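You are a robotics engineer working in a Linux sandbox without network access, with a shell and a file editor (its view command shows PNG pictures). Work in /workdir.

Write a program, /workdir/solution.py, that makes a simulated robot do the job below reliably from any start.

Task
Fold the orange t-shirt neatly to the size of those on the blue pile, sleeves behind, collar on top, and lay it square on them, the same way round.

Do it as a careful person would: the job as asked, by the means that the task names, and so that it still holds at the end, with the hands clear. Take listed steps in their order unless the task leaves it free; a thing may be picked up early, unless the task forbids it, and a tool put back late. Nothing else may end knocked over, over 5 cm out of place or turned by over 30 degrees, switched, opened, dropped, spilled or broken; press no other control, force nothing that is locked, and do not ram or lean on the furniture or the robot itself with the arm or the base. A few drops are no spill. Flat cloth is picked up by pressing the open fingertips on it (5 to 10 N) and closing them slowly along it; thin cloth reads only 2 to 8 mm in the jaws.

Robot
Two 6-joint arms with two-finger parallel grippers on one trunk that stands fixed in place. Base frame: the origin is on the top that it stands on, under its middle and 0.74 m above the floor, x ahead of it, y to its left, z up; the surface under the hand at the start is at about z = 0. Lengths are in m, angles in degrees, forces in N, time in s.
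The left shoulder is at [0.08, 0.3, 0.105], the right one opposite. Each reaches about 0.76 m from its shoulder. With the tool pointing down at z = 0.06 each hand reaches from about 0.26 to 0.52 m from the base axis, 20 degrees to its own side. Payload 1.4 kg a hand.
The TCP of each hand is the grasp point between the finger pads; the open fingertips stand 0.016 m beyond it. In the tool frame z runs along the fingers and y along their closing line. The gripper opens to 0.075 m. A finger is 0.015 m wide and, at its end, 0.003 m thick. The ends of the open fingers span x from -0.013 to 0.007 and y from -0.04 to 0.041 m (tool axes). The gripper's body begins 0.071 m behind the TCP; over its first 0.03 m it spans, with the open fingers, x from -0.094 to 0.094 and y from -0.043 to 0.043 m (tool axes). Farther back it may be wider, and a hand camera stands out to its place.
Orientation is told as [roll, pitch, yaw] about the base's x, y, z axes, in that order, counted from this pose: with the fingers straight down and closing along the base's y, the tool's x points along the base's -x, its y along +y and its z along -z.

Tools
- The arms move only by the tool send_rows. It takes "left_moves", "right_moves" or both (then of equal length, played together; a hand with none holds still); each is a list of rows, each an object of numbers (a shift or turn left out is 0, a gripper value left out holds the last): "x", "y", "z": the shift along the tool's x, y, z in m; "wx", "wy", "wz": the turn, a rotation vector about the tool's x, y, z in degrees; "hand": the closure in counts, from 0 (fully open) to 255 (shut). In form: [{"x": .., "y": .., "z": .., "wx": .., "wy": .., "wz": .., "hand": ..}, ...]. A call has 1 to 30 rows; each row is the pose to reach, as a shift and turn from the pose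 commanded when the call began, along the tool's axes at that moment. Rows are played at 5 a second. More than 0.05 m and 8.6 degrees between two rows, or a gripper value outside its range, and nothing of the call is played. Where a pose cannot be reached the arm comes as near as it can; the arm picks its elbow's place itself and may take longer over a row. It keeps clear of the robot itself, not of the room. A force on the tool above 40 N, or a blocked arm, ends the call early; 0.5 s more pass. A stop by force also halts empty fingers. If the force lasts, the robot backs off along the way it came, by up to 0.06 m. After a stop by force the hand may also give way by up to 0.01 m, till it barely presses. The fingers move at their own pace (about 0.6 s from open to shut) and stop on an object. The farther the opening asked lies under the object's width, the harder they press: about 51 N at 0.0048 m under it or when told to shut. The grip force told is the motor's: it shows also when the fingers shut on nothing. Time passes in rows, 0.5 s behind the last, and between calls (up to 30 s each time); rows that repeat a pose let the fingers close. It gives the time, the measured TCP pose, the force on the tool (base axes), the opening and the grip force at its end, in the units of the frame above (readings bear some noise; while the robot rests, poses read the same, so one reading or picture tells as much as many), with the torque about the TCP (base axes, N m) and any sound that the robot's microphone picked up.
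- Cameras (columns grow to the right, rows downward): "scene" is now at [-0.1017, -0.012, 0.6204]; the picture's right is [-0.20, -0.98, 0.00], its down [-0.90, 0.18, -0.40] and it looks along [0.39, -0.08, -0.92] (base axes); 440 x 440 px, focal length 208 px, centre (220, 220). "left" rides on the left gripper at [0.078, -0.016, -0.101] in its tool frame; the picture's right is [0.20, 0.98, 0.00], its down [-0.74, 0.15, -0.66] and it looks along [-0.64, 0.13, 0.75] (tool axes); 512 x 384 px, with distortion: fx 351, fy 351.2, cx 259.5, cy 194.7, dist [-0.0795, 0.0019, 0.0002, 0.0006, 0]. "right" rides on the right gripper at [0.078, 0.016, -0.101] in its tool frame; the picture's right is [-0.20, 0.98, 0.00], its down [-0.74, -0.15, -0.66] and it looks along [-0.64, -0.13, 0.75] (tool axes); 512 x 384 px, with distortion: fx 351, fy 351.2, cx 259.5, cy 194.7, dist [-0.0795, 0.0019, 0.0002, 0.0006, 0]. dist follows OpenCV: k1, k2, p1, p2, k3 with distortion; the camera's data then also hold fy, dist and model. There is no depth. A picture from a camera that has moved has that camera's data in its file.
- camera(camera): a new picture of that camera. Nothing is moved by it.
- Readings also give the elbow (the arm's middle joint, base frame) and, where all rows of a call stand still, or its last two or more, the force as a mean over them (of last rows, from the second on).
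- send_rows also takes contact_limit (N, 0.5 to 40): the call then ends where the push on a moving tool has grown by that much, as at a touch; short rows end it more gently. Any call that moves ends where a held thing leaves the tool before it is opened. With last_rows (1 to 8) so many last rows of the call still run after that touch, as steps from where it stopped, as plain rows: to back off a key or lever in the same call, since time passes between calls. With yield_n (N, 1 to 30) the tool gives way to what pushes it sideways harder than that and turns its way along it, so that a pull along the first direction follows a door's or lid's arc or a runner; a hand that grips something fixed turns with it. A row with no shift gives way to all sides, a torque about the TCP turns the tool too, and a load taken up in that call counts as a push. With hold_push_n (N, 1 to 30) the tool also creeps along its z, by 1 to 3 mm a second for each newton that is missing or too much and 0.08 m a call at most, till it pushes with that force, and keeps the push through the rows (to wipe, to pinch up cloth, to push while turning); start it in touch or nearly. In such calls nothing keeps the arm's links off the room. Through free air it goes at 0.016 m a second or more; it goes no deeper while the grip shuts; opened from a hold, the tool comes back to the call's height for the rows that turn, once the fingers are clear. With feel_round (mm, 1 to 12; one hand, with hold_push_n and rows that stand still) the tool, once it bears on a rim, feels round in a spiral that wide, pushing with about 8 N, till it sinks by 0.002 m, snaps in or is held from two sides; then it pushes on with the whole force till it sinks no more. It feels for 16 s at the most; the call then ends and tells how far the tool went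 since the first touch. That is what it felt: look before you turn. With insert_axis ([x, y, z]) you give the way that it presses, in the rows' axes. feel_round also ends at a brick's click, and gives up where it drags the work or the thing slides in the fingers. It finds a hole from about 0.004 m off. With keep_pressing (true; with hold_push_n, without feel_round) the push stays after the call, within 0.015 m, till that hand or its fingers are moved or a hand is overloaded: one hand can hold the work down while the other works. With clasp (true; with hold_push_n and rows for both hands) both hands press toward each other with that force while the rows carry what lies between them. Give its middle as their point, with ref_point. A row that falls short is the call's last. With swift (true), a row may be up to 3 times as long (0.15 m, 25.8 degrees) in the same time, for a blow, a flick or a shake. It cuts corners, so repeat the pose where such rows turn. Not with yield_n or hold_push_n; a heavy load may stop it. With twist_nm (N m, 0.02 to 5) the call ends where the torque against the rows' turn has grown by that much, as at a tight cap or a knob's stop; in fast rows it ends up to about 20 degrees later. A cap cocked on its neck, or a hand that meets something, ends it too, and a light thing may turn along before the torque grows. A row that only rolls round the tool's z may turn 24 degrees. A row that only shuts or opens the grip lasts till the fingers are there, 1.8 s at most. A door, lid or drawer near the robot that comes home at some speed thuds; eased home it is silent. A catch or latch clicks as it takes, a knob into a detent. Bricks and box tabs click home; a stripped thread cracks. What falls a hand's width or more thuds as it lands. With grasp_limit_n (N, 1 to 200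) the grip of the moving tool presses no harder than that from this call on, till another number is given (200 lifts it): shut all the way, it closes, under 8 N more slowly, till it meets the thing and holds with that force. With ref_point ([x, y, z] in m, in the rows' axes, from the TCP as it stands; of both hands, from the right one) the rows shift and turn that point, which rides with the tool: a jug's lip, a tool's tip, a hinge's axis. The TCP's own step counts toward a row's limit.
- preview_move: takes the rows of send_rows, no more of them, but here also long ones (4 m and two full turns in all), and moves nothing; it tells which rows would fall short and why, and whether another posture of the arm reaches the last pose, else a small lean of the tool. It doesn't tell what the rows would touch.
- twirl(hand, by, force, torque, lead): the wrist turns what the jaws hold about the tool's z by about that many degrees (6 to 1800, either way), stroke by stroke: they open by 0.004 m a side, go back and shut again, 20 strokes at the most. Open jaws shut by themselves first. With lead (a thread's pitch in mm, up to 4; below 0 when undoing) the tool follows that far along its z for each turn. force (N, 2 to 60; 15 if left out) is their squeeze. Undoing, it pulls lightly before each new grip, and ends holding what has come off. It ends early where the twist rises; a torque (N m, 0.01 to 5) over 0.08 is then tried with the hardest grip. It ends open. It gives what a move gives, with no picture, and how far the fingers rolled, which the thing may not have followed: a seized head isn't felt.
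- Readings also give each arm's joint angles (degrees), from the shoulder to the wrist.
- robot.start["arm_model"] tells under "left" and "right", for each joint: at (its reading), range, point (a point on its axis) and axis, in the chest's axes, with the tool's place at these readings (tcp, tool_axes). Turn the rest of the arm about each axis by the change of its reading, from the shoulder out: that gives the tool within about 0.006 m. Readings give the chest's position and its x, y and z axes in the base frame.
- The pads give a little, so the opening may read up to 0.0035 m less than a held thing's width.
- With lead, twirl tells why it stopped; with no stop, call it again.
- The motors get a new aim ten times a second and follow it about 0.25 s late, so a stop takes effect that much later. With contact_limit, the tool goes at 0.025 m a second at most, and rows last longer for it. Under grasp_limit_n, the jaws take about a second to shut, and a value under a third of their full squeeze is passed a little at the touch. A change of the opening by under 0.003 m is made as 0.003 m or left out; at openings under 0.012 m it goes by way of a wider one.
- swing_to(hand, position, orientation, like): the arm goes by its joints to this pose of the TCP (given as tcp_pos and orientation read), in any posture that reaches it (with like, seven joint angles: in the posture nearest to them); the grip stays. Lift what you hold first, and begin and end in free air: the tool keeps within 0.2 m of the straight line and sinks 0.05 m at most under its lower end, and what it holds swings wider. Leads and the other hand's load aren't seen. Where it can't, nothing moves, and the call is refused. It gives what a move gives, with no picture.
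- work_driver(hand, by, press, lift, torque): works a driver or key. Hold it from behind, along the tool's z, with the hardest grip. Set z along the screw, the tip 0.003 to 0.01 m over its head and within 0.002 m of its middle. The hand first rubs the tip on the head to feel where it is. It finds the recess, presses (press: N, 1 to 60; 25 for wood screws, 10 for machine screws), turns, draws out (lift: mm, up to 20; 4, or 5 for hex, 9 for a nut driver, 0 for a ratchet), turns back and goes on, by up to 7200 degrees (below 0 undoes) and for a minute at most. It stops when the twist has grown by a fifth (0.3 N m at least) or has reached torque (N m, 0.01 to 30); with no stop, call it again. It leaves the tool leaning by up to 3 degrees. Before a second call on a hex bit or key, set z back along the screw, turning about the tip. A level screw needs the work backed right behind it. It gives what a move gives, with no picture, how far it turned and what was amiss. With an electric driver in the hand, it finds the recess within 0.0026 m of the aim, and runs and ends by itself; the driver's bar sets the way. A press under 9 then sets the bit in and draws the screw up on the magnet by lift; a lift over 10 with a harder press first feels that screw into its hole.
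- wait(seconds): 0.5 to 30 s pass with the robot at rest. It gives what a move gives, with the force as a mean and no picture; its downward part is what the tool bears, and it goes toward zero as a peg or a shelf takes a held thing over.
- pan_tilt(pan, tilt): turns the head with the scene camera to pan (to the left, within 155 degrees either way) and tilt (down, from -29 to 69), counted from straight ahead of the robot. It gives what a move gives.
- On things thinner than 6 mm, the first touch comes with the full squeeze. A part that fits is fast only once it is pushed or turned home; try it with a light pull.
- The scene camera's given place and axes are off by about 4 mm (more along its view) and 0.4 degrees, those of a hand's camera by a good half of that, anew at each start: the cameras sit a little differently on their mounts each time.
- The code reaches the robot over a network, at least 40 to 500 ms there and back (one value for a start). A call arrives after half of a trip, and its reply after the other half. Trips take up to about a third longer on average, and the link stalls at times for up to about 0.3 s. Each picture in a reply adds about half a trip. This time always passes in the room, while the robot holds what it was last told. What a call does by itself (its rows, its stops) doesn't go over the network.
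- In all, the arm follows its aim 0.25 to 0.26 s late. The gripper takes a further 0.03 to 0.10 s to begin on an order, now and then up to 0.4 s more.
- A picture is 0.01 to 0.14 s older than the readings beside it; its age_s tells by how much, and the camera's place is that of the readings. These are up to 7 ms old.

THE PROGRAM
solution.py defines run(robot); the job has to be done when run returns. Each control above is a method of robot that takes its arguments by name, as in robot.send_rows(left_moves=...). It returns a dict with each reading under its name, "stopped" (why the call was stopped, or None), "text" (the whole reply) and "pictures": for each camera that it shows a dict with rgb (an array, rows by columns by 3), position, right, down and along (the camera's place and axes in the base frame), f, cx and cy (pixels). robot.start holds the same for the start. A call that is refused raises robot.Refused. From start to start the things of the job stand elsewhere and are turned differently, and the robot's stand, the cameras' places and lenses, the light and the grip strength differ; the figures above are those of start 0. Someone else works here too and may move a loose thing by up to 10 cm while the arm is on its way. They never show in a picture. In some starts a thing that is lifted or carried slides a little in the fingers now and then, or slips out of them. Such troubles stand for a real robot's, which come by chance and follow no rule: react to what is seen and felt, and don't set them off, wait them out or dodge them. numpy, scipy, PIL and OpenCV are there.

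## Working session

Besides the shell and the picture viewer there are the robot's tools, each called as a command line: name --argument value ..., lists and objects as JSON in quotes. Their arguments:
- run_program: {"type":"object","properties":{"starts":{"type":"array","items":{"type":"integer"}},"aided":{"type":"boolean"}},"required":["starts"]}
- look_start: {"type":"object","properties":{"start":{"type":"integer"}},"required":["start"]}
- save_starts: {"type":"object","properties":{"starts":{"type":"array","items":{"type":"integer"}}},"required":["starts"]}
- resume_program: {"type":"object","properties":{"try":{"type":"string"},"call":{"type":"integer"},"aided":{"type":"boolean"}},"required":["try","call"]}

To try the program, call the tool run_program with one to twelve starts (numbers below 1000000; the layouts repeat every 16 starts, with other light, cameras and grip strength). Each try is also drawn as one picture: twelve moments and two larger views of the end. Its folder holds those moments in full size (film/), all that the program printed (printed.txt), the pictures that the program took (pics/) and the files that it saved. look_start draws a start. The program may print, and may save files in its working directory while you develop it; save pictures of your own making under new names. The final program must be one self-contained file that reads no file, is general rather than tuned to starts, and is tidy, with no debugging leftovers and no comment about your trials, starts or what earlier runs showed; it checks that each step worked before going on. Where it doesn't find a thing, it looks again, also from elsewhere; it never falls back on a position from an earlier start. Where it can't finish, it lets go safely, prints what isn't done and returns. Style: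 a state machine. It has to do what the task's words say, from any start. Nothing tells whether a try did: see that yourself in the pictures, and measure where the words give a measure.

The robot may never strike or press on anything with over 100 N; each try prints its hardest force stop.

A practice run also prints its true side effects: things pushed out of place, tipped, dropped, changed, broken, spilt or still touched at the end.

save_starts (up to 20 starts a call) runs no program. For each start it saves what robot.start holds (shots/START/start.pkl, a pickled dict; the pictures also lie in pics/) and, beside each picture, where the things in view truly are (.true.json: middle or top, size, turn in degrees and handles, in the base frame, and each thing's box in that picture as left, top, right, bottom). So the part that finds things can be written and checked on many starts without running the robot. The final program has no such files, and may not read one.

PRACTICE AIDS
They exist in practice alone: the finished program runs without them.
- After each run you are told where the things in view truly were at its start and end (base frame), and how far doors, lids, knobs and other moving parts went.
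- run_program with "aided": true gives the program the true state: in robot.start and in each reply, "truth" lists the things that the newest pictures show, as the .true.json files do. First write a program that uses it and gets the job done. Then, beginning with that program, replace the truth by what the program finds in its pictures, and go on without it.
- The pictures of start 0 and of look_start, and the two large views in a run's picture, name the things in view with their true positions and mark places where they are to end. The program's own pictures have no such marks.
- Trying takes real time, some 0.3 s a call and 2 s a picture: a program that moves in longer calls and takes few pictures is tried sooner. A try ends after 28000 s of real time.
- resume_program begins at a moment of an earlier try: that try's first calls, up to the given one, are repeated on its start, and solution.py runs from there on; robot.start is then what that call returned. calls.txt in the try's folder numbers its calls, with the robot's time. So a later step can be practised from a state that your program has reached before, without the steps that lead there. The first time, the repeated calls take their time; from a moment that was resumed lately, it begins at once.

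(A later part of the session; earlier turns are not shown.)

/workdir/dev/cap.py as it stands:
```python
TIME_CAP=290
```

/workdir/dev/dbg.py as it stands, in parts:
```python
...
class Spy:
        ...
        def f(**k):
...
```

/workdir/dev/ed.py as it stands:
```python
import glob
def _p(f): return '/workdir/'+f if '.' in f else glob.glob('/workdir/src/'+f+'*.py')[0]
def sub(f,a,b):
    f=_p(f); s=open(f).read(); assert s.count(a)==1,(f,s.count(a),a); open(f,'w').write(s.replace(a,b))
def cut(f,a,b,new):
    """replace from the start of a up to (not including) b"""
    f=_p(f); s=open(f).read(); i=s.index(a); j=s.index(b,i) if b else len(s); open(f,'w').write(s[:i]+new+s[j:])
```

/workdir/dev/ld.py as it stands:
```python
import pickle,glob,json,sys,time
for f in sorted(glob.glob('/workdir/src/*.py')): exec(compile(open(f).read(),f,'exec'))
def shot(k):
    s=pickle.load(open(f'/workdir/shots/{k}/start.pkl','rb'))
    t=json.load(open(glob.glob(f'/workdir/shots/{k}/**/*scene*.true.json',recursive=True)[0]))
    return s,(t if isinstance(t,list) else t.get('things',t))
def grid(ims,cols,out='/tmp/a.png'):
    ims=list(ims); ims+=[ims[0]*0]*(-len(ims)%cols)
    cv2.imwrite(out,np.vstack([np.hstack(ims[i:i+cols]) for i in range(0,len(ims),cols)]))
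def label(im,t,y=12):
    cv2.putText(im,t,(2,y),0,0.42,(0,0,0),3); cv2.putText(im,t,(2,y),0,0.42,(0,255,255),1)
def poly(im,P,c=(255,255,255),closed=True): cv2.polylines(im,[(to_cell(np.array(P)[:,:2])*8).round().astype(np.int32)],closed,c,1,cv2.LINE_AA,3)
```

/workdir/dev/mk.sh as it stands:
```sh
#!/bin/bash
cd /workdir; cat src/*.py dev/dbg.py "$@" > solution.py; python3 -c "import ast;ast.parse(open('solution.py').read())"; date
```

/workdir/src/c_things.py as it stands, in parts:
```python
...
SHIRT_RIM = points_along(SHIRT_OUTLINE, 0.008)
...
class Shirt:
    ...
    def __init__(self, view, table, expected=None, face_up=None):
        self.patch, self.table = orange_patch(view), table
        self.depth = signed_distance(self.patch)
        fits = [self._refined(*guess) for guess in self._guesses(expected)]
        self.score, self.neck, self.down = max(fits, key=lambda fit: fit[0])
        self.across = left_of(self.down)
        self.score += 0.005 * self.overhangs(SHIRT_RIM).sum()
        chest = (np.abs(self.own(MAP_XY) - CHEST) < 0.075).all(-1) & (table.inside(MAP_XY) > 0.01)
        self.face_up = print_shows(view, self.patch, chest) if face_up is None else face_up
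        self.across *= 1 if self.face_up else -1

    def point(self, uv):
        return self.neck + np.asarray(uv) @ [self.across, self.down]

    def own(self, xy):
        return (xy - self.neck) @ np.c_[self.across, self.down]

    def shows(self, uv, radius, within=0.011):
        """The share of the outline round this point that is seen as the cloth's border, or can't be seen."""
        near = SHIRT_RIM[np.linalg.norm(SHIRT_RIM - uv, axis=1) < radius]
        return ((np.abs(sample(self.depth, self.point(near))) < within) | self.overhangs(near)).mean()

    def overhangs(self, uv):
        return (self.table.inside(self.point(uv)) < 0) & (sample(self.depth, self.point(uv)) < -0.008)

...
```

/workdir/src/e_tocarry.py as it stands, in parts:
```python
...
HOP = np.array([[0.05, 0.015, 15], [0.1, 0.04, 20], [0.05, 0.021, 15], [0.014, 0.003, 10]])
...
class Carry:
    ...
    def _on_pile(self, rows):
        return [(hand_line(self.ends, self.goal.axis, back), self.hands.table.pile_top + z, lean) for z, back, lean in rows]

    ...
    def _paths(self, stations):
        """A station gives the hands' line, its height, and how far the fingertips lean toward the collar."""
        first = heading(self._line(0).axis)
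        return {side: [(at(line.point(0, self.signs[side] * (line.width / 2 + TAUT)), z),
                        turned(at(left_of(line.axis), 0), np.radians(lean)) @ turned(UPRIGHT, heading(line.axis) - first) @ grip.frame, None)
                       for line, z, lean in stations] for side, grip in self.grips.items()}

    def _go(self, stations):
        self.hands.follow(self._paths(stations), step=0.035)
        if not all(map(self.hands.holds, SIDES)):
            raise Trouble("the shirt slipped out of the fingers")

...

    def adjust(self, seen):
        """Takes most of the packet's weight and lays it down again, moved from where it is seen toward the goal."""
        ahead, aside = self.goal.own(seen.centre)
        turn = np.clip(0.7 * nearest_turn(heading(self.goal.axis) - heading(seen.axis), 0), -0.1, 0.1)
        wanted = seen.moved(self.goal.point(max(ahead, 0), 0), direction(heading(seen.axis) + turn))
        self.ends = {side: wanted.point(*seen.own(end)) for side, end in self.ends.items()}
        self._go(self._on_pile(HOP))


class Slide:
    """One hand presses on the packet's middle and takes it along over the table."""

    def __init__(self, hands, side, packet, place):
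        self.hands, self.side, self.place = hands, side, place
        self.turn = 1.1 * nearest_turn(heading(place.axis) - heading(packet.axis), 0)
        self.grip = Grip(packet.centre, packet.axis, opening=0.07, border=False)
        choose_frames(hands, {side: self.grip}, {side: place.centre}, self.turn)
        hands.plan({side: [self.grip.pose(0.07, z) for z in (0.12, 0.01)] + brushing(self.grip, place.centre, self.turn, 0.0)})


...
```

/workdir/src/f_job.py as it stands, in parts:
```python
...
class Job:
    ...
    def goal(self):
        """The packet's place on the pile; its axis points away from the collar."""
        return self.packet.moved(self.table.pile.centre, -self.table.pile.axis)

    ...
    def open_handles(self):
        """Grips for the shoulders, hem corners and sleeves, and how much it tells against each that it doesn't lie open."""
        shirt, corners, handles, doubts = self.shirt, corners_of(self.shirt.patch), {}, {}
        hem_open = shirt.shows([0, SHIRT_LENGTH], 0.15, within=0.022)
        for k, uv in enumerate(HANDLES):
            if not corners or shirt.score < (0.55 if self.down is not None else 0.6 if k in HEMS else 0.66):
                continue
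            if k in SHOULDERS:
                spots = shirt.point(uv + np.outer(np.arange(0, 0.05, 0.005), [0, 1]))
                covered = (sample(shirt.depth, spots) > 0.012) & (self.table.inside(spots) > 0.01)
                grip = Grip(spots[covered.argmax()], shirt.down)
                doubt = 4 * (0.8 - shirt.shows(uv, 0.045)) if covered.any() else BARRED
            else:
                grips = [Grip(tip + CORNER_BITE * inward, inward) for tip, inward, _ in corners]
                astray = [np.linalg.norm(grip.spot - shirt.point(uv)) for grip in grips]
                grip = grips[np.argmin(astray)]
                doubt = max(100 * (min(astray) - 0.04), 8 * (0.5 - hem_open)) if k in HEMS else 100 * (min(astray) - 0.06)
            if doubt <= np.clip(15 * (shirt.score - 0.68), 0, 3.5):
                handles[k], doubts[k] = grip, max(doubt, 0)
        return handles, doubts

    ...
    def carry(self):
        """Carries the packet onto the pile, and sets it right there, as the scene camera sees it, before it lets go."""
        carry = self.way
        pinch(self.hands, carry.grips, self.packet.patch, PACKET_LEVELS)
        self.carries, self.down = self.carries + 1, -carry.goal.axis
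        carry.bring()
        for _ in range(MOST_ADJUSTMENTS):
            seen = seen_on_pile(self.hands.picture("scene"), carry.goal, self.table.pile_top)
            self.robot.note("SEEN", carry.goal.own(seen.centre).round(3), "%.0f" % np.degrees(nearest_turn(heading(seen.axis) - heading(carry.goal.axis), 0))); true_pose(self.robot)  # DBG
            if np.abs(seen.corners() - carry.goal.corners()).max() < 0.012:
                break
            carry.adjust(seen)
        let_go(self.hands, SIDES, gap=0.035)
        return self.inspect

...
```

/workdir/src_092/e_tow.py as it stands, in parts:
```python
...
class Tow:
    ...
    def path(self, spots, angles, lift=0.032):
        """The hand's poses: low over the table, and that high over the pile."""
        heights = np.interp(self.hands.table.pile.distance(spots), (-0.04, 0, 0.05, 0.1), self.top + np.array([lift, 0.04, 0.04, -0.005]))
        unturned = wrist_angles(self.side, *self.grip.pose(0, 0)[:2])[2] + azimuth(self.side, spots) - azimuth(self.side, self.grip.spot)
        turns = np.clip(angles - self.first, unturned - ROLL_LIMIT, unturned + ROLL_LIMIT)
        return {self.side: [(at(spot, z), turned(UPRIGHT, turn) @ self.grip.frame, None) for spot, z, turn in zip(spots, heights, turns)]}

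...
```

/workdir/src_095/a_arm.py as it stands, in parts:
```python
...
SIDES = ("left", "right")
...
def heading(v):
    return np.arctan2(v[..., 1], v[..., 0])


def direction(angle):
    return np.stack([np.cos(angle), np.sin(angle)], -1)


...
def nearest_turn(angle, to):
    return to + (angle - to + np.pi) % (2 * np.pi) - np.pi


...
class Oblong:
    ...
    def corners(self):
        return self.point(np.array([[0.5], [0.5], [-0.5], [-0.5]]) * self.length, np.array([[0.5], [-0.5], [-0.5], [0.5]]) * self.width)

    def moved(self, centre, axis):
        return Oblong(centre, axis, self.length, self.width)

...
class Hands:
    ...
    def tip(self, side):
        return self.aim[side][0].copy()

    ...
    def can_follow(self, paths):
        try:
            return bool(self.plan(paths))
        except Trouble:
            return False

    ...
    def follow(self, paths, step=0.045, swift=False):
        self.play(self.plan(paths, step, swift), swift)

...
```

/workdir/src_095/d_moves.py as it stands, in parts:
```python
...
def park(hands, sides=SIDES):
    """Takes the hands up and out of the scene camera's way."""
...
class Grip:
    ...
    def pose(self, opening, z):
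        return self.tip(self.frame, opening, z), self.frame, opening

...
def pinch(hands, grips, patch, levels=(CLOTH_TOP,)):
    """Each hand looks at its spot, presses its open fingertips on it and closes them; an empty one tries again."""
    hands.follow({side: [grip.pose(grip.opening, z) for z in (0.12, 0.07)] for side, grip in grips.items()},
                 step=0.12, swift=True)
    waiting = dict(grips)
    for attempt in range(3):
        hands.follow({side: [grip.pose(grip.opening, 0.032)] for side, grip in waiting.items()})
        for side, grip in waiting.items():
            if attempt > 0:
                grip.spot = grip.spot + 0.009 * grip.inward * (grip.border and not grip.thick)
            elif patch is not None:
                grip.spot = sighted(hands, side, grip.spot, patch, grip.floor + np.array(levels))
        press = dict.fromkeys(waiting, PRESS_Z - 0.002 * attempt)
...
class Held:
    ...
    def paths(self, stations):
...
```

```bash
cd /workdir; cat > /tmp/ed1.py <<'EOF'
exec(open('/workdir/dev/ed.py').read())
sub('c_things','self.score += 0.005 * self.overhangs(SHIRT_RIM).sum()','self.score /= max(0.87, 1 - self.overhangs(SHIRT_RIM).mean())')
sub('f_job','doubt = 4 * (0.8 - shirt.shows(uv, 0.045))','doubt = 6 * (0.8 - shirt.shows(uv, 0.045))')
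EOF
python3 /tmp/ed1.py; rm -f /tmp/off.txt; python3 dev/t_assess.py 082 48 49 50 51 52 54 56 57 58 59 61 63 | sed -E 's/\| [0-9]+ [a-z0-9]+ [0-9.]+[UD] (\||$)/|/g; s/\| [0-9]+ [a-z0-9]+ [0-9.]+[UD] (\||$)/|/g'; cat dev/dry.py
```

```text
s49 | 60 turn54 0.92U => **turn10 1.01U** | 104 fold 1.08U
s48 | 71 spre 0.71D => **turn12 0.74D** | 114 turn10 1.17D => **turn03 1.17D** | 143 turn12 1.21U
s50 | 82 turn32 1.00U => **turn45 1.00U** | 126 spre 0.95D => **turn21 0.95D**
s51 | 28 spre 0.67D => **turn21 0.68D** | 56 turn45 0.81D => **turn21 0.93D** | 116 fold 0.94U
s54 | 52 turn32 0.89U => **turn21 0.90U** | 112 turn30 1.15D | 126 spre 0.84U
s52 | 30 spre 0.68U => **turn10 0.68U** | 60 spre 0.82U => **turn23 0.82U** | 118 spre 0.91U => **turn54 0.91U** | 145 turn23 0.80D
s57 | 58 spre 0.74D => **turn30 0.74D** | 71 spre 0.64U => **turn30 0.73U** | 145 turn23 0.78D
s56 | 63 turn21 1.11D => **turn30 1.11D** | 78 turn21 1.17D => **turn30 1.17D** | 92 turn21 1.15D => **turn30 1.15D** | 106 turn21 1.16D => **turn30 1.16D** | 120 turn21 1.18D => **turn30 1.18D** | 134 turn21 1.17D => **turn30 1.17D** | 148 turn21 1.15D => **turn30 1.15D** | 162 turn30 1.17D
s58 | 27 turn54 0.70U => **turn01 0.80D** | 76 turn54 0.99U => **turn32 1.03D** | 92 turn54 0.80D => **turn23 0.80D** | 121 turn23 0.91U => **turn32 1.05D** | 136 turn23 0.93U => **turn21 1.06D** | 151 turn23 0.98U => **turn21 1.13D** | 165 turn23 0.99U => **turn21 1.14D**
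s59 | 86 spre 0.73D | 116 turn23 0.97D
s63 | 23 spre 0.66D => **turn45 0.76D** | 49 turn32 0.93D => **turn21 1.07D** | 65 turn23 0.87U => **turn21 1.00D** | 80 turn30 0.96U => **turn21 1.11D** | 110 turn21 0.98D => **turn10 0.98D** | 126 spre 1.00D => **turn10 1.00D** | 139 turn54 0.79U
s61 | 21 spre 0.60U => **turn01 0.66D** | 34 spre 0.57U => **spre 0.65D** | 78 spre 0.66D => **turn21 0.76D** | 104 turn23 0.78D => **turn54 0.78D** | 119 turn54 0.77U => **spre 0.88U**
# dry run with an ideal shirt: checks that every planned move is within reach.  args layout:hold
import sys,os
sys.path.insert(0,'/workdir/dev')
from fake import Fake
exec(open('/workdir/dev/ld.py').read()); exec(open('/workdir/dev/dbg.py').read())
TIME_CAP=150; MOST_TROUBLES=2
sighted=lambda h,s,spot,*a:spot
real_lay=Held.lay_down; real_fold=fold_over; real_top=top_view; real_track=track_pile; real_go=let_go; real_stroke=stroke; real_init=Job.__init__
W={}
def draw(P,up):
    v=np.full(MAP_SHAPE+(3,),170,np.uint8); v[filled(W['job'].table.pile.corners())]=(40,80,160); v[filled(P)]=(200,90,40)
    if up is not None: v[filled(up)]=(230,230,230)
    return v
def init(self,r): real_init(self,r); W['job']=self
Job.__init__=init
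top_view=lambda p,h: W['view'] if 'view' in W else real_top(p,h)
track_pile=lambda p,pile,top: pile
PRINT=np.array([[-.02,.12],[.02,.12],[.02,.15],[-.02,.15]])
def lay(self,l,d):
    real_lay(self,l,d); J=W['job']; st=sys._getframe(1).f_code.co_name
    O=SHIRT_OUTLINE
    if st in('spread','put_down'): hold=HANDLES[list(HOLDS[W['h']])]
    elif st=='turn_over': hold=HANDLES[list(J.take.hold)]
    else: hold=J.planner.fold_hold; O=O.copy(); O[:,0]=J.planner.first_side*np.minimum(O[:,0]*J.planner.first_side,0.095)
    P,up=as_held(hold,O); W['view']=draw(l.place(P),l.place(as_held(hold,PRINT)[0]) if up else None); W['l']=l
def taut(self,station,step):
    if len(self.sides)==2:
        self.span=W.get('span',0.42) if step>0.03 else self.span+0.01; self.go([station])
Held.pull_taut=taut; Held.lay_down=lay
def fold(h,i,r):
    real_fold(h,i,r); J=W['job']
    if len(r)==2: O=SHIRT_OUTLINE.copy(); O[:,0]=O[:,0].clip(-.0925,.0925); W['view']=draw(W['l'].place(as_held(J.planner.fold_hold,O)[0]),None)
fold_over=fold
def show(p): W['p']=p; W['view']=draw(p.corners(),Oblong(p.point(0.03,0),p.axis,0.04,0.04).corners())
def go(h,sides,gap=0.028):
    if sys._getframe(1).f_code.co_name=='carry': W.setdefault('p0',W['p']); W['trail']=W['job'].way._paths(W['job'].way._way()); show(W['job'].goal())
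    elif gap>0.03 and len(sides)==2: a=-W['job'].down; show(Oblong((h.tip('left')+h.tip('right'))[:2]/2+0.0675*a,a,0.225,0.19))
    real_go(h,sides,gap)
let_go=go
def stroke(h,side,grip,end,turn,above):
    real_stroke(h,side,grip,end,turn,above); W.setdefault('p0',W['p'])
    if above<0: show(W['p'].moved(end,direction(heading(W['p'].axis)+turn/1.1))); W['p1']=W['p']
seen_on_pile=lambda p,g,t:g.moved(g.point(-0.012,0.008),g.axis+0.04*left_of(g.axis))
real_cc=choose_crossing
def choose_crossing(h,p,s): W['strip']=s; return real_cc(h,p,s)
def one(a):
    st,h=(a.split(':')+['0'])[:2]; W.clear(); W["span"]=[0.25,0.34,0.45,0.5][(int(st)+int(h))%4]; W['h']=int(h)
    d=f'/tmp/fk_start{st}_{h}'; os.makedirs(d,exist_ok=True); os.chdir(d); os.system('rm -f *.jpg *.pkl')
    f=Fake(int(st)); t0=time.process_time(); out=sys.stdout; sys.stdout=open(os.devnull,'w'); run(f); sys.stdout=out
    L=open('log.txt').read().split('\n')
    print(a,'clock',round(f.r['clock']),'cpu %.0f'%(time.process_time()-t0),' '.join(g.split('_')[1] for g in sorted(glob.glob('t*.jpg')) if 'watch' not in g).replace('.jpg',''),'|',L[-2].split()[-1],'|',' '.join(' '.join(l.split()[2:]) for l in L if ' crossing' in l or ' CARRY' in l),*{'\n     '+' '.join(l.split()[2:]) for l in L if 'TROUBLE' in l or 'Error' in l},flush=True)
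    im=np.full(MAP_SHAPE+(3,),60,np.uint8); T=W['job'].table
    poly(im,[[0,T.edge['left']],[T.far,T.edge['left']],[T.far,-T.edge['right']],[0,-T.edge['right']]],(120,120,120))
    for o in ROBOT_FEET: poly(im,o.corners(),(200,200,200))
    poly(im,T.pile.corners(),(255,100,0))
    if 'strip' in W: poly(im,W['strip'].corners(),(0,255,255))
    if 'p0' in W:
        poly(im,W['p0'].corners(),(0,140,255))
        if 'p1' in W: poly(im,W['p1'].corners(),(0,255,0))
        if 'trail' in W:
            for a_,b_ in zip(*W['trail'].values()): poly(im,[a_[0],b_[0]],(150,150,250),False)
    im=cv2.resize(im[60:410,60:540],None,fx=0.9,fy=0.9,interpolation=cv2.INTER_AREA); label(im,a); return im
if __name__=='__main__':
    import multiprocessing as mp
    with mp.Pool(min(os.cpu_count(),8)) as p: grid(p.map(one,sys.argv[1:],1),4)
```

```bash
cd /workdir; time python3 dev/dry.py 8:2 4:4 2>&1 | cut -c1-400; echo "TIME_CAP=380" > dev/cap.py; dev/mk.sh dev/cap.py
```

```text
8:2 clock 128 cpu 31 spre turn32 turn21 turn30 fold second strip strip | | | crossing cost 4.1 advance 0.16 room 0.032 (-1, 1) tilts [35, 3, 15, 33] crossing cost 4.1 advance 0.16 room 0.032 (-1, 1) tilts [35, 3, 15, 33] 
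     TROUBLE the arms would come too near each other
4:4 clock 139 cpu 32 spre fold second strip crossed packet packet packet | | | crossing cost 0.5 advance 0.13 room 0.031 (-1, 1) tilts [20, 5, 33, 5] CARRY left [0.38 0.06] 161.0 z [0.15 0.11 0.172] cost 2.0 (carry 0.5, as is 2.1) tilts [8, 35] tries 0 CARRY 0 [0.38 0.06] 161.0 z [0.15 0.11 0.172] cost 0.5 (carry 0.5, as is 0.5) tilts [11, 31] tries 0 CARRY 0 [0.38 0.06] 161.0 z [0.15 0.11 0.172] 
     TROUBLE the right hand cannot reach [0.142 0.262 0.092]
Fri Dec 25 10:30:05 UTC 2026
real	0m33.745s
user	1m1.709s
sys	0m2.764s
```

```bash
cd /workdir; sed -i 's/TIME_CAP=150; MOST_TROUBLES=2/TIME_CAP=150; MOST_TROUBLES=2\nimport traceback as tb\n_T=Trouble.__init__\ndef _ti(s,*a): _T(s,*a); s.args=(a[0]+" @"+">".join(f.name for f in tb.extract_stack()[-12:-1] if "src" in f.filename),)\nTrouble.__init__=_ti/' dev/dry.py; time python3 dev/dry.py 0:4 1:2 2:3 3:0 4:4 5:2 6:5 7:1 8:2 9:4 10:5 11:2 12:0 13:3 14:1 15:4 2>&1 | sed -E 's/crossing cost/X/g; s/\(carry [^)]*\)//g' | cut -c1-330
```

```text
1:2 clock 166 cpu 29 spre turn32 turn21 turn30 fold second strip crossed packet packet packet | finish | X 0.7 advance 0.19 room 0.030 (-1, 1) tilts [15, 19, 5, 18] CARRY left [0.24 0.08] -40.0 z [0.15 0.11 0.172] cost 2.3  tilts [19, 17] tries 0 CARRY 0 [0.24 0.08] -40.0 z [0.15 0.11 0.172] cost 0.6  tilts [19, 17] tries 0
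0:4 clock 144 cpu 33 spre turn12 fold second strip crossed packet packet packet | | | X 1.0 advance 0.13 room 0.031 (-1, 1) tilts [20, 15, 38, 15] CARRY left [0.48 0.06] 180.0 z [0.15 0.11 0.172] cost 2.5  tilts [21, 8] tries 0 CARRY 0 [0.48 0.059] 180.0 z [0.15 0.11 0.172] cost 0.7  tilts [21, 13] tries 0 CARRY 0 [0.48 0.059] 1
     TROUBLE the left hand cannot reach [0.158 0.286 0.092] @run>carry>adjust>_go>follow>plan>_timed>_ease>eased_wrist
2:3 clock 149 cpu 28 spre turn23 turn30 fold second strip crossed packet packet packet | finish | X 1.1 advance 0.13 room 0.032 (-1, 1) tilts [15, 20, 5, 28] CARRY left [0.26 0.12] -42.0 z [0.15 0.11 0.172] cost 2.3  tilts [19, 17] tries 0 CARRY 0 [0.26 0.12] -41.0 z [0.15 0.11 0.172] cost 0.7  tilts [19, 17] tries 0
3:0 clock 168 cpu 29 spre turn32 turn21 turn30 fold second strip crossed packet packet packet | finish | X 1.5 advance 0.13 room 0.030 (-1, 1) tilts [15, 19, 23, 26] CARRY left [0.28 0.16] -39.0 z [0.15 0.11 0.172] cost 2.4  tilts [19, 17] tries 0 CARRY 0 [0.28 0.16] -40.0 z [0.15 0.11 0.172] cost 0.7  tilts [19, 17] tries 0
4:4 clock 139 cpu 29 spre fold second strip crossed packet packet packet | | | X 0.5 advance 0.13 room 0.031 (-1, 1) tilts [20, 5, 33, 5] CARRY left [0.38 0.06] 161.0 z [0.15 0.11 0.172] cost 2.0  tilts [8, 35] tries 0 CARRY 0 [0.38 0.06] 161.0 z [0.15 0.11 0.172] cost 0.5  tilts [11, 31] tries 0 CARRY 0 [0.38 0.06] 161.0 z [0.1
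     TROUBLE the right hand cannot reach [0.142 0.262 0.092] @run>carry>adjust>_go>follow>plan>_timed>_ease>eased_wrist
5:2 clock 165 cpu 28 spre turn32 turn21 turn30 fold second strip crossed packet packet packet | finish | X 1.0 advance 0.13 room 0.030 (-1, 1) tilts [6, 25, 6, 27] CARRY left [0.28 0.1 ] -43.0 z [0.15 0.11 0.172] cost 2.2  tilts [19, 17] tries 0 CARRY 0 [0.28 0.1 ] -43.0 z [0.15 0.11 0.172] cost 0.7  tilts [19, 17] tries 0
6:5 clock 147 cpu 30 spre turn21 turn30 fold second strip crossed packet packet packet | finish | X 0.6 advance 0.13 room 0.032 (-1, 1) tilts [15, 20, 15, 20] CARRY left [0.28 0.06] -43.0 z [0.15 0.11 0.172] cost 2.2  tilts [13, 17] tries 0 CARRY 0 [0.279 0.06 ] -43.0 z [0.15 0.11 0.172] cost 0.7  tilts [13, 17] tries 0
7:1 clock 146 cpu 28 spre turn23 turn30 fold second strip crossed packet packet packet | finish | X 0.5 advance 0.13 room 0.031 (-1, 1) tilts [5, 20, 14, 19] CARRY left [ 0.22 -0.02] -36.0 z [0.15 0.11 0.172] cost 2.6  tilts [25, 17] tries 0 CARRY 0 [ 0.22 -0.02] -36.0 z [0.15 0.11 0.172] cost 0.8  tilts [20, 21] tries 0
9:4 clock 132 cpu 25 spre turn30 fold second strip crossed packet packet packet | finish | X 1.7 advance 0.13 room 0.032 (-1, 1) tilts [15, 20, 16, 27] CARRY left [0.28 0.16] -39.0 z [0.15 0.11 0.172] cost 2.3  tilts [19, 17] tries 0 CARRY 0 [0.28 0.159] -39.0 z [0.15 0.11 0.172] cost 0.8  tilts [19, 17] tries 0
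8:2 clock 128 cpu 29 spre turn32 turn21 turn30 fold second strip strip | | | X 4.1 advance 0.16 room 0.032 (-1, 1) tilts [35, 3, 15, 33] X 4.1 advance 0.16 room 0.032 (-1, 1) tilts [35, 3, 15, 33] 
     TROUBLE the arms would come too near each other @run>fold_across>sight_goals>follow>plan
10:5 clock 150 cpu 28 spre turn21 turn30 fold second strip crossed packet packet packet | finish | X 1.4 advance 0.13 room 0.032 (-1, 1) tilts [15, 20, 14, 27] CARRY left [0.24 0.1 ] -63.0 z [0.15 0.11 0.172] cost 2.9  tilts [17, 7] tries 0 CARRY 0 [0.24 0.099] -64.0 z [0.15 0.11 0.172] cost 1.6  tilts [17, 9] tries 0
11:2 clock 161 cpu 27 spre turn32 turn03 turn12 fold second strip crossed packet packet | finish | X 0.5 advance 0.10 room 0.030 (-1, 1) tilts [20, 5, 34, 5] CARRY 0 [ 0.295 -0.057] 123.0 z [0.15 0.11 0.172] cost 1.4  tilts [21, 13] tries 0
12:0 clock 197 cpu 34 spre fold second strip crossed packet packet spre fold second strip crossed packet | | | X 0.5 advance 0.13 room 0.031 (-1, 1) tilts [20, 5, 33, 5] CARRY 0 [ 0.277 -0.056] 116.0 z [0.15 0.11 0.172] cost 1.4  tilts [21, 13] tries 0 X 0.5 advance 0.13 room 0.031 (-1, 1) tilts [20, 5, 33, 5] CARRY 0 [ 0.277 -0
     TROUBLE the right hand cannot reach [0.157 0.267 0.092] @run>carry>adjust>_go>follow>plan>_timed>_ease>eased_wrist
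13:3 clock 153 cpu 31 spre turn23 turn30 fold second strip crossed packet packet packet | finish | X 0.7 advance 0.13 room 0.024 (-1, 1) tilts [5, 16, 23, 16] CARRY left [0.26 0.06] -22.0 z [0.245 0.02 0.2 ] cost 4.9  tilts [7, 35] tries 0 CARRY 0 [0.259 0.059] -21.0 z [0.245 0.02 0.2 ] cost 3.2  tilts [7, 35] tries 0
15:4 clock 131 cpu 30 spre turn30 fold second strip crossed packet packet packet | finish | X 1.3 advance 0.16 room 0.032 (-1, 1) tilts [15, 20, 18, 25] CARRY left [0.2 0.08] -41.0 z [0.15 0.11 0.172] cost 2.7  tilts [10, 8] tries 0 CARRY 0 [0.2 0.08] -41.0 z [0.15 0.11 0.172] cost 0.9  tilts [10, 8] tries 0
14:1 clock 152 cpu 35 spre turn23 turn12 fold second strip crossed packet packet packet | finish | X 0.6 advance 0.13 room 0.031 (-1, 1) tilts [19, 15, 17, 15] CARRY left [0.4 0.02] 165.0 z [0.15 0.11 0.172] cost 2.0  tilts [8, 9] tries 0 CARRY 0 [0.4 0.02] 164.0 z [0.15 0.11 0.172] cost 0.5  tilts [8, 9] tries 0
real	4m3.837s
user	7m26.621s
sys	0m27.514s
```

```bash
cd /workdir; cat > /tmp/ed1.py <<'EOF'
exec(open('/workdir/dev/ed.py').read())
cut('e_tocarry','    def adjust(self, seen):','\n\nclass Slide','''    def adjust(self, seen):
        """Takes most of the packet's weight and lays it down again, moved from where it is seen toward the goal."""
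        turn = np.clip(0.7 * nearest_turn(heading(self.goal.axis) - heading(seen.axis), 0), -0.1, 0.1)
        wanted = seen.moved(self.goal.point(max(self.goal.own(seen.centre)[0], 0), 0), direction(heading(seen.axis) + turn))
        ends = self.ends
        for share in (1, 0.6, 0.3):
            self.ends = {side: end + share * (wanted.point(*seen.own(end)) - end) for side, end in ends.items()}
            if self.hands.can_follow(self._paths(self._on_pile(HOP))):
                self._go(self._on_pile(HOP))
                return True
        return False
''')
sub('f_job','''            if np.abs(seen.corners() - carry.goal.corners()).max() < 0.012:
                break
            carry.adjust(seen)
''','''            if np.abs(seen.corners() - carry.goal.corners()).max() < 0.012 or not carry.adjust(seen):
                break
''')
sub('dev/dry.py','for f in tb.extract_stack()[-12:-1] if','+str(f.lineno) for f in tb.extract_stack()[-12:-1] if')
EOF
python3 /tmp/ed1.py; sed -i 's/f.name +str/f.name+str/' dev/dry.py; python3 dev/dry.py 8:2 0:4 2>&1 | cut -c1-400; grep -n "hands.follow" src/d_moves.py | sed -n 8,14p | cut -c1-150
```

```text
8:2 clock 128 cpu 28 spre turn32 turn21 turn30 fold second strip strip | | | crossing cost 4.1 advance 0.16 room 0.032 (-1, 1) tilts [35, 3, 15, 33] crossing cost 4.1 advance 0.16 room 0.032 (-1, 1) tilts [35, 3, 15, 33] 
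     TROUBLE the arms would come too near each other @run364>fold_across252>sight_goals167>follow346>plan284
0:4 clock 123 cpu 32 spre turn12 fold second strip crossed packet packet packet | finish | crossing cost 1.0 advance 0.13 room 0.031 (-1, 1) tilts [20, 15, 38, 15] CARRY left [0.48 0.06] 180.0 z [0.15 0.11 0.172] cost 2.5 (carry 0.7, as is 4.4) tilts [21, 8] tries 0 CARRY 0 [0.48 0.059] 180.0 z [0.15 0.11 0.172] cost 0.7 (carry 0.7, as is 0.7) tilts [21, 13] tries 0
155:    hands.follow({side: paths.get(side, [(hands.tip(side), None, None)] * 6) for side in SIDES}, step=0.03)
166:    hands.follow({side: path[:-1] for side, path in paths.items()}, step=0.12, swift=True)
167:    hands.follow({side: path[-1:] for side, path in paths.items()})
169:    hands.follow({side: path[1:2] for side, path in paths.items()}, step=0.12, swift=True)
192:    hands.follow({side: [grip.pose(grip.opening, z) for z in (0.12, 0.05)]}, step=0.12, swift=True)
193:    hands.follow({side: [grip.pose(grip.opening, z) for z in (0.03, 0.015, 0.002, 0.002)]})
195:    hands.follow({side: brushing(grip, end, turn, hands.measured(side)[0][2] + above)}, step=0.03)
```

```bash
cd /workdir; cat > /tmp/ed1.py <<'EOF'
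exec(open('/workdir/dev/ed.py').read())
sub('d_moves','''    hands.follow({side: path[:-1] for side, path in paths.items()}, step=0.12, swift=True)
    hands.follow({side: path[-1:] for side, path in paths.items()})
''','''    hands.follow({side: path + path[-1:] for side, path in paths.items()}, step=0.12, swift=True)
''')
sub('d_moves','''    hands.follow({side: path[1:2] for side, path in paths.items()}, step=0.12, swift=True)
''','''    hands.follow({side: [(hands.tip(side) + [0, 0, 0.045], None, None)] for side in SIDES}, step=0.12, swift=True)
''')
EOF
python3 /tmp/ed1.py; python3 dev/dry.py 8:2 12:4 2>&1 | cut -c1-400;  dev/mk.sh dev/cap.py
```

```text
12:4 clock 102 cpu 24 spre fold second strip crossed packet packet | finish | crossing cost 0.5 advance 0.13 room 0.031 (-1, 1) tilts [20, 5, 33, 5] CARRY 0 [ 0.277 -0.056] 116.0 z [0.15 0.11 0.172] cost 1.4 (carry 1.4, as is 1.4) tilts [21, 13] tries 0
8:2 clock 132 cpu 30 spre turn32 turn21 turn30 fold second strip strip | | | crossing cost 4.1 advance 0.16 room 0.032 (-1, 1) tilts [35, 3, 15, 33] crossing cost 4.1 advance 0.16 room 0.032 (-1, 1) tilts [35, 3, 15, 33] 
     TROUBLE the arms would come too near each other @run364>fold_across253>pinch97>follow346>plan284
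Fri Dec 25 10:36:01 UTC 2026
```

```bash
cd /workdir; cat > /tmp/ed1.py <<'EOF'
exec(open('/workdir/dev/ed.py').read())
sub('d_moves','''    hands.follow({side: [grip.pose(grip.opening, z) for z in (0.12, 0.07)] for side, grip in grips.items()},
                 step=0.12, swift=True)
''','''    approach = {side: [grip.pose(grip.opening, z) for z in (0.12, 0.07)] for side, grip in grips.items()}
    if not hands.can_follow(approach):
        park(hands)
    hands.follow(approach, step=0.12, swift=True)
''')
EOF
python3 /tmp/ed1.py; python3 dev/dry.py 8:2 11:4 2>&1 | cut -c1-400;  dev/mk.sh dev/cap.py
```

```text
11:4 clock 159 cpu 29 spre turn54 turn23 turn12 fold second strip crossed packet packet | finish | crossing cost 0.5 advance 0.10 room 0.030 (-1, 1) tilts [20, 5, 34, 5] CARRY 0 [ 0.295 -0.057] 123.0 z [0.15 0.11 0.172] cost 1.4 (carry 1.4, as is 1.4) tilts [21, 13] tries 0
8:2 clock 179 cpu 34 spre turn32 turn21 turn30 fold second strip crossed packet packet packet | finish | crossing cost 4.1 advance 0.16 room 0.032 (-1, 1) tilts [35, 3, 15, 33] CARRY left [0.28 0.18] -32.0 z [0.245 0.02 0.17 ] cost 5.1 (carry 3.6, as is 6.0) tilts [40, 11] tries 2 CARRY 0 [0.28 0.18] -30.0 z [0.245 0.02 0.17 ] cost 3.6 (carry 3.6, as is 3.3) tilts [40, 11] tries 1
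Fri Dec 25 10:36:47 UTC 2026
```

run_program --starts '[64,65,66,67,68,70,72,73,74,75,77,79]' --aided true

```text
start 64: the program ran to its end; ended at 397 s after 204 calls; force stops 0; side effects: none; picture: runs/096_start64/film.png
truly, at the start (base frame, m): orange t-shirt middle [0.203, -0.054, 0.028], its own corners (two of the hem, then the upper outer ends) [[0.143, -0.027, 0.002], [0.159, -0.118, 0.002], [0.186, -0.149, 0.001], [0.17, 0.034, 0.001]], the middle of its top edge [0.299, -0.088, 0.002], 20% lying open; folded blue t-shirt middle [0.266, 0.238, 0.031], turned -60.0 degrees; folded blue t-shirt middle [0.272, 0.243, 0.01], turned -62.0 degrees
truly, at the end (base frame, m): orange t-shirt middle [0.314, -0.135, 0.006], its own corners (two of the hem, then the upper outer ends) [[0.499, 0.059, 0.01], [0.544, -0.187, 0.004], [0.308, -0.29, 0.015], [0.179, 0.035, 0.001]], the middle of its top edge [0.139, -0.19, 0.002], 84% lying open; folded blue t-shirt middle [0.266, 0.238, 0.031], turned -60.0 degrees; folded blue t-shirt middle [0.272, 0.243, 0.01], turned -62.0 degrees
CAP

start 65: the program ran to its end; ended at 393 s after 217 calls; force stops 0; side effects: none; picture: runs/096_start65/film.png
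truly, at the start (base frame, m): orange t-shirt middle [0.357, 0.169, 0.028], its own corners (two of the hem, then the upper outer ends) [[0.418, 0.147, 0.002], [0.396, 0.236, 0.002], [0.367, 0.265, 0.001], [0.395, 0.084, 0.001]], the middle of its top edge [0.258, 0.197, 0.002], 20% lying open; folded blue t-shirt middle [0.404, -0.183, 0.031], turned 81.0 degrees; folded blue t-shirt middle [0.394, -0.181, 0.01], turned 78.0 degrees
truly, at the end (base frame, m): orange t-shirt middle [0.316, 0.165, 0.005], its own corners (two of the hem, then the upper outer ends) [[0.474, 0.363, 0.002], [0.196, 0.4, 0.016], [0.284, 0.064, 0.007], [0.53, 0.035, 0.004]], the middle of its top edge [0.276, -0.03, 0.002], 84% lying open; folded blue t-shirt middle [0.404, -0.183, 0.031], turned 81.0 degrees; folded blue t-shirt middle [0.394, -0.181, 0.01], turned 78.0 degrees
spread: a move ended early: stopped in row 11 (left hand): the held thing left the tool; the commanded pose is now the measured one
CAP

start 66: the program ran to its end; ended at 433 s after 201 calls; force stops 1, the hardest at 40 N; side effects: none; picture: runs/096_start66/film.png
truly, at the start (base frame, m): orange t-shirt middle [0.31, 0.121, 0.028], its own corners (two of the hem, then the upper outer ends) [[0.375, 0.123, 0.002], [0.321, 0.198, 0.002], [0.284, 0.214, 0.001], [0.377, 0.056, 0.001]], the middle of its top edge [0.208, 0.11, 0.002], 20% lying open; folded blue t-shirt middle [0.365, -0.209, 0.031], turned 78.0 degrees; folded blue t-shirt middle [0.356, -0.207, 0.01], turned 75.0 degrees
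truly, at the end (base frame, m): orange t-shirt middle [0.286, 0.152, 0.013], its own corners (two of the hem, then the upper outer ends) [[0.283, 0.251, 0.014], [0.348, 0.199, 0.008], [0.28, 0.21, 0.005], [0.311, 0.138, 0.015]], the middle of its top edge [0.325, 0.21, 0.035], 27% lying open; folded blue t-shirt middle [0.365, -0.209, 0.031], turned 78.0 degrees; folded blue t-shirt middle [0.356, -0.207, 0.01], turned 75.0 degrees
spread: a move ended early: stopped in row 9 (right hand): the held thing left the tool; the commanded pose is now the measured one
fold_first_side: a move ended early: stopped in row 5 (left hand): the force on the tool passed its limit at 40 N (the readings are from after the stop); the commanded pose is now the measured one
CAP

start 67: the program ran to its end; ended at 388 s after 231 calls; force stops 1, the hardest at 40 N; side effects: none; picture: runs/096_start67/film.png
truly, at the start (base frame, m): orange t-shirt middle [0.297, 0.196, 0.028], its own corners (two of the hem, then the upper outer ends) [[0.361, 0.206, 0.002], [0.299, 0.274, 0.002], [0.26, 0.286, 0.001], [0.371, 0.14, 0.001]], the middle of its top edge [0.197, 0.173, 0.002], 20% lying open; folded blue t-shirt middle [0.352, -0.151, 0.031], turned 81.0 degrees; folded blue t-shirt middle [0.342, -0.148, 0.01], turned 78.0 degrees
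truly, at the end (base frame, m): orange t-shirt middle [0.267, 0.147, 0.011], its own corners (two of the hem, then the upper outer ends) [[0.349, 0.014, 0.004], [0.439, 0.208, 0.01], [0.216, 0.383, 0.001], [0.328, 0.061, 0.01]], the middle of its top edge [0.312, 0.181, 0.002], 46% lying open; folded blue t-shirt middle [0.351, -0.152, 0.031], turned 78.0 degrees; folded blue t-shirt middle [0.342, -0.15, 0.01], turned 75.0 degrees
spread: a move ended early: stopped in row 5 (left hand): the force on the tool passed its limit at 40 N (the readings are from after the stop); the commanded pose is now the measured one
turn_over: the fingers keep closing on nothing
CAP

start 68: the program ran to its end; ended at 384 s after 215 calls; force stops 0; side effects: none; picture: runs/096_start68/film.png
truly, at the start (base frame, m): orange t-shirt middle [0.183, -0.14, 0.028], its own corners (two of the hem, then the upper outer ends) [[0.125, -0.11, 0.002], [0.136, -0.202, 0.002], [0.161, -0.234, 0.001], [0.156, -0.051, 0.001]], the middle of its top edge [0.277, -0.18, 0.002], 20% lying open; folded blue t-shirt middle [0.247, 0.321, 0.031], turned -88.0 degrees; folded blue t-shirt middle [0.257, 0.325, 0.01], turned -91.0 degrees
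truly, at the end (base frame, m): orange t-shirt middle [0.37, -0.021, 0.004], its own corners (two of the hem, then the upper outer ends) [[0.212, -0.231, 0.002], [0.461, -0.238, 0.005], [0.621, 0.039, 0.009], [0.262, 0.112, 0.001]], the middle of its top edge [0.395, 0.172, 0.002], 90% lying open; folded blue t-shirt middle [0.247, 0.321, 0.031], turned -88.0 degrees; folded blue t-shirt middle [0.257, 0.325, 0.01], turned -91.0 degrees
CAP

start 70: the program ran to its end; ended at 283 s after 152 calls; force stops 0; side effects: none; picture: runs/096_start70/film.png
truly, at the start (base frame, m): orange t-shirt middle [0.305, 0.12, 0.028], its own corners (two of the hem, then the upper outer ends) [[0.37, 0.119, 0.002], [0.321, 0.196, 0.002], [0.284, 0.215, 0.001], [0.368, 0.052, 0.001]], the middle of its top edge [0.203, 0.116, 0.002], 20% lying open; folded blue t-shirt middle [0.347, -0.284, 0.031], turned 66.0 degrees; folded blue t-shirt middle [0.338, -0.289, 0.01], turned 64.0 degrees
truly, at the end (base frame, m): orange t-shirt middle [0.356, -0.283, 0.052], its own corners (two of the hem, then the upper outer ends) [[0.259, -0.294, 0.047], [0.318, -0.208, 0.05], [0.322, -0.275, 0.054], [0.335, -0.273, 0.062]], the middle of its top edge [0.253, -0.224, 0.043], 32% lying open; folded blue t-shirt middle [0.341, -0.291, 0.01], turned 62.0 degrees
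The shirt is folded and lies square on the pile.

start 72: the program ran to its end; ended at 382 s after 233 calls; force stops 1, the hardest at 40 N; side effects: none; picture: runs/096_start72/film.png
truly, at the start (base frame, m): orange t-shirt middle [0.347, 0.228, 0.028], its own corners (two of the hem, then the upper outer ends) [[0.41, 0.211, 0.002], [0.381, 0.298, 0.002], [0.35, 0.325, 0.001], [0.392, 0.146, 0.001]], the middle of its top edge [0.247, 0.248, 0.002], 21% lying open; folded blue t-shirt middle [0.226, -0.108, 0.031], turned 109.0 degrees; folded blue t-shirt middle [0.218, -0.118, 0.01], turned 106.0 degrees
truly, at the end (base frame, m): orange t-shirt middle [0.218, 0.225, 0.014], its own corners (two of the hem, then the upper outer ends) [[0.14, 0.431, 0.01], [0.39, 0.373, 0.004], [0.233, 0.119, 0.001], [0.297, 0.165, 0.003]], the middle of its top edge [0.189, 0.079, 0.037], 44% lying open; folded blue t-shirt middle [0.228, -0.115, 0.031], turned 106.0 degrees; folded blue t-shirt middle [0.218, -0.121, 0.01], turned 106.0 degrees
turn_over: a move ended early: stopped in row 4 (right hand): the force on the tool passed its limit at 40 N (the readings are from after the stop); the commanded pose is now the measured one
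fold_across: the right hand cannot reach [0.119 0.243 0.056]
fold_across: the right hand cannot reach [0.13  0.249 0.056]
fold_across: a move ended early: it fell short
CAP

start 73: the program ran to its end; ended at 473 s after 256 calls; force stops 0; side effects: none; picture: runs/096_start73/film.png
truly, at the start (base frame, m): orange t-shirt middle [0.259, 0.08, 0.028], its own corners (two of the hem, then the upper outer ends) [[0.324, 0.072, 0.002], [0.282, 0.153, 0.002], [0.248, 0.175, 0.001], [0.316, 0.005, 0.001]], the middle of its top edge [0.157, 0.084, 0.002], 21% lying open; folded blue t-shirt middle [0.326, -0.16, 0.031], turned 81.0 degrees; folded blue t-shirt middle [0.317, -0.157, 0.01], turned 79.0 degrees
truly, at the end (base frame, m): orange t-shirt middle [0.332, -0.161, 0.054], its own corners (two of the hem, then the upper outer ends) [[0.239, -0.157, 0.047], [0.242, -0.111, 0.051], [0.298, -0.169, 0.047], [0.32, -0.218, 0.052]], the middle of its top edge [0.232, -0.132, 0.048], 29% lying open; folded blue t-shirt middle [0.326, -0.16, 0.031], turned 81.0 degrees; folded blue t-shirt middle [0.317, -0.157, 0.01], turned 79.0 degrees
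The shirt is folded and lies square on the pile.

start 74: the program ran to its end; ended at 396 s after 239 calls; force stops 0; side effects: none; picture: runs/096_start74/film.png
truly, at the start (base frame, m): orange t-shirt middle [0.249, 0.245, 0.028], its own corners (two of the hem, then the upper outer ends) [[0.307, 0.215, 0.002], [0.296, 0.306, 0.002], [0.272, 0.339, 0.001], [0.276, 0.156, 0.001]], the middle of its top edge [0.155, 0.285, 0.002], 20% lying open; folded blue t-shirt middle [0.309, -0.168, 0.031], turned 87.0 degrees; folded blue t-shirt middle [0.299, -0.168, 0.01], turned 84.0 degrees
truly, at the end (base frame, m): orange t-shirt middle [0.266, 0.279, 0.009], its own corners (two of the hem, then the upper outer ends) [[0.37, 0.097, 0.002], [0.235, 0.05, 0.005], [0.339, 0.353, 0.007], [0.402, 0.398, 0.003]], the middle of its top edge [0.155, 0.44, 0.002], 64% lying open; folded blue t-shirt middle [0.309, -0.168, 0.031], turned 87.0 degrees; folded blue t-shirt middle [0.299, -0.168, 0.01], turned 84.0 degrees
CAP

start 75: the program ran to its end; ended at 386 s after 196 calls; force stops 1, the hardest at 40 N; side effects: none; picture: runs/096_start75/film.png
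truly, at the start (base frame, m): orange t-shirt middle [0.16, 0.06, 0.028], its own corners (two of the hem, then the upper outer ends) [[0.184, 0.121, 0.002], [0.094, 0.101, 0.002], [0.064, 0.074, 0.001], [0.246, 0.096, 0.001]], the middle of its top edge [0.13, -0.037, 0.002], 21% lying open; folded blue t-shirt middle [0.587, 0.073, 0.031], turned 165.0 degrees; folded blue t-shirt middle [0.587, 0.064, 0.01], turned 162.0 degrees
truly, at the end (base frame, m): orange t-shirt middle [0.242, -0.142, 0.006], its own corners (two of the hem, then the upper outer ends) [[0.109, 0.101, 0.002], [0.37, 0.022, 0.006], [0.393, -0.295, 0.007], [0.339, -0.102, 0.008]], the middle of its top edge [0.205, -0.322, 0.002], 63% lying open
spread: a move ended early: stopped in row 4 (right hand): the force on the tool passed its limit at 40 N (the readings are from after the stop); the commanded pose is now the measured one
spread: a move ended early: stopped in row 4 (right hand): the held thing left the tool; the commanded pose is now the measured one
CAP

start 77: the program ran to its end; ended at 383 s after 198 calls; force stops 0; side effects: none; picture: runs/096_start77/film.png
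truly, at the start (base frame, m): orange t-shirt middle [0.205, 0.106, 0.028], its own corners (two of the hem, then the upper outer ends) [[0.27, 0.109, 0.002], [0.215, 0.183, 0.002], [0.178, 0.199, 0.001], [0.273, 0.042, 0.001]], the middle of its top edge [0.103, 0.094, 0.002], 20% lying open; folded blue t-shirt middle [0.277, -0.289, 0.031], turned 109.0 degrees; folded blue t-shirt middle [0.268, -0.299, 0.01], turned 106.0 degrees
truly, at the end (base frame, m): orange t-shirt middle [0.314, 0.077, 0.003], its own corners (two of the hem, then the upper outer ends) [[0.399, 0.266, 0.012], [0.246, 0.229, 0.005], [0.113, -0.092, 0.012], [0.478, 0.08, -0.085]], the middle of its top edge [0.362, -0.076, 0.002], 75% lying open; folded blue t-shirt middle [0.277, -0.289, 0.031], turned 109.0 degrees; folded blue t-shirt middle [0.268, -0.299, 0.01], turned 106.0 degrees
CAP

start 79: the program ran to its end; ended at 311 s after 186 calls; force stops 0; side effects: none; picture: runs/096_start79/film.png
truly, at the start (base frame, m): orange t-shirt middle [0.281, 0.118, 0.028], its own corners (two of the hem, then the upper outer ends) [[0.341, 0.092, 0.002], [0.326, 0.182, 0.002], [0.299, 0.213, 0.001], [0.313, 0.031, 0.001]], the middle of its top edge [0.185, 0.153, 0.002], 21% lying open; folded blue t-shirt middle [0.286, -0.184, 0.031], turned 89.0 degrees; folded blue t-shirt middle [0.276, -0.186, 0.01], turned 87.0 degrees
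truly, at the end (base frame, m): orange t-shirt middle [0.301, -0.185, 0.052], its own corners (two of the hem, then the upper outer ends) [[0.218, -0.241, 0.047], [0.218, -0.169, 0.05], [0.283, -0.19, 0.046], [0.272, -0.173, 0.054]], the middle of its top edge [0.178, -0.167, 0.043], 32% lying open; folded blue t-shirt middle [0.286, -0.184, 0.031], turned 89.0 degrees; folded blue t-shirt middle [0.276, -0.186, 0.01], turned 87.0 degrees
The shirt is folded and lies square on the pile.
```

```bash
cd /workdir; python3 dev/sheet.py 096 t 160 64 65 66 67 68 70
```

```text
(no output)
```

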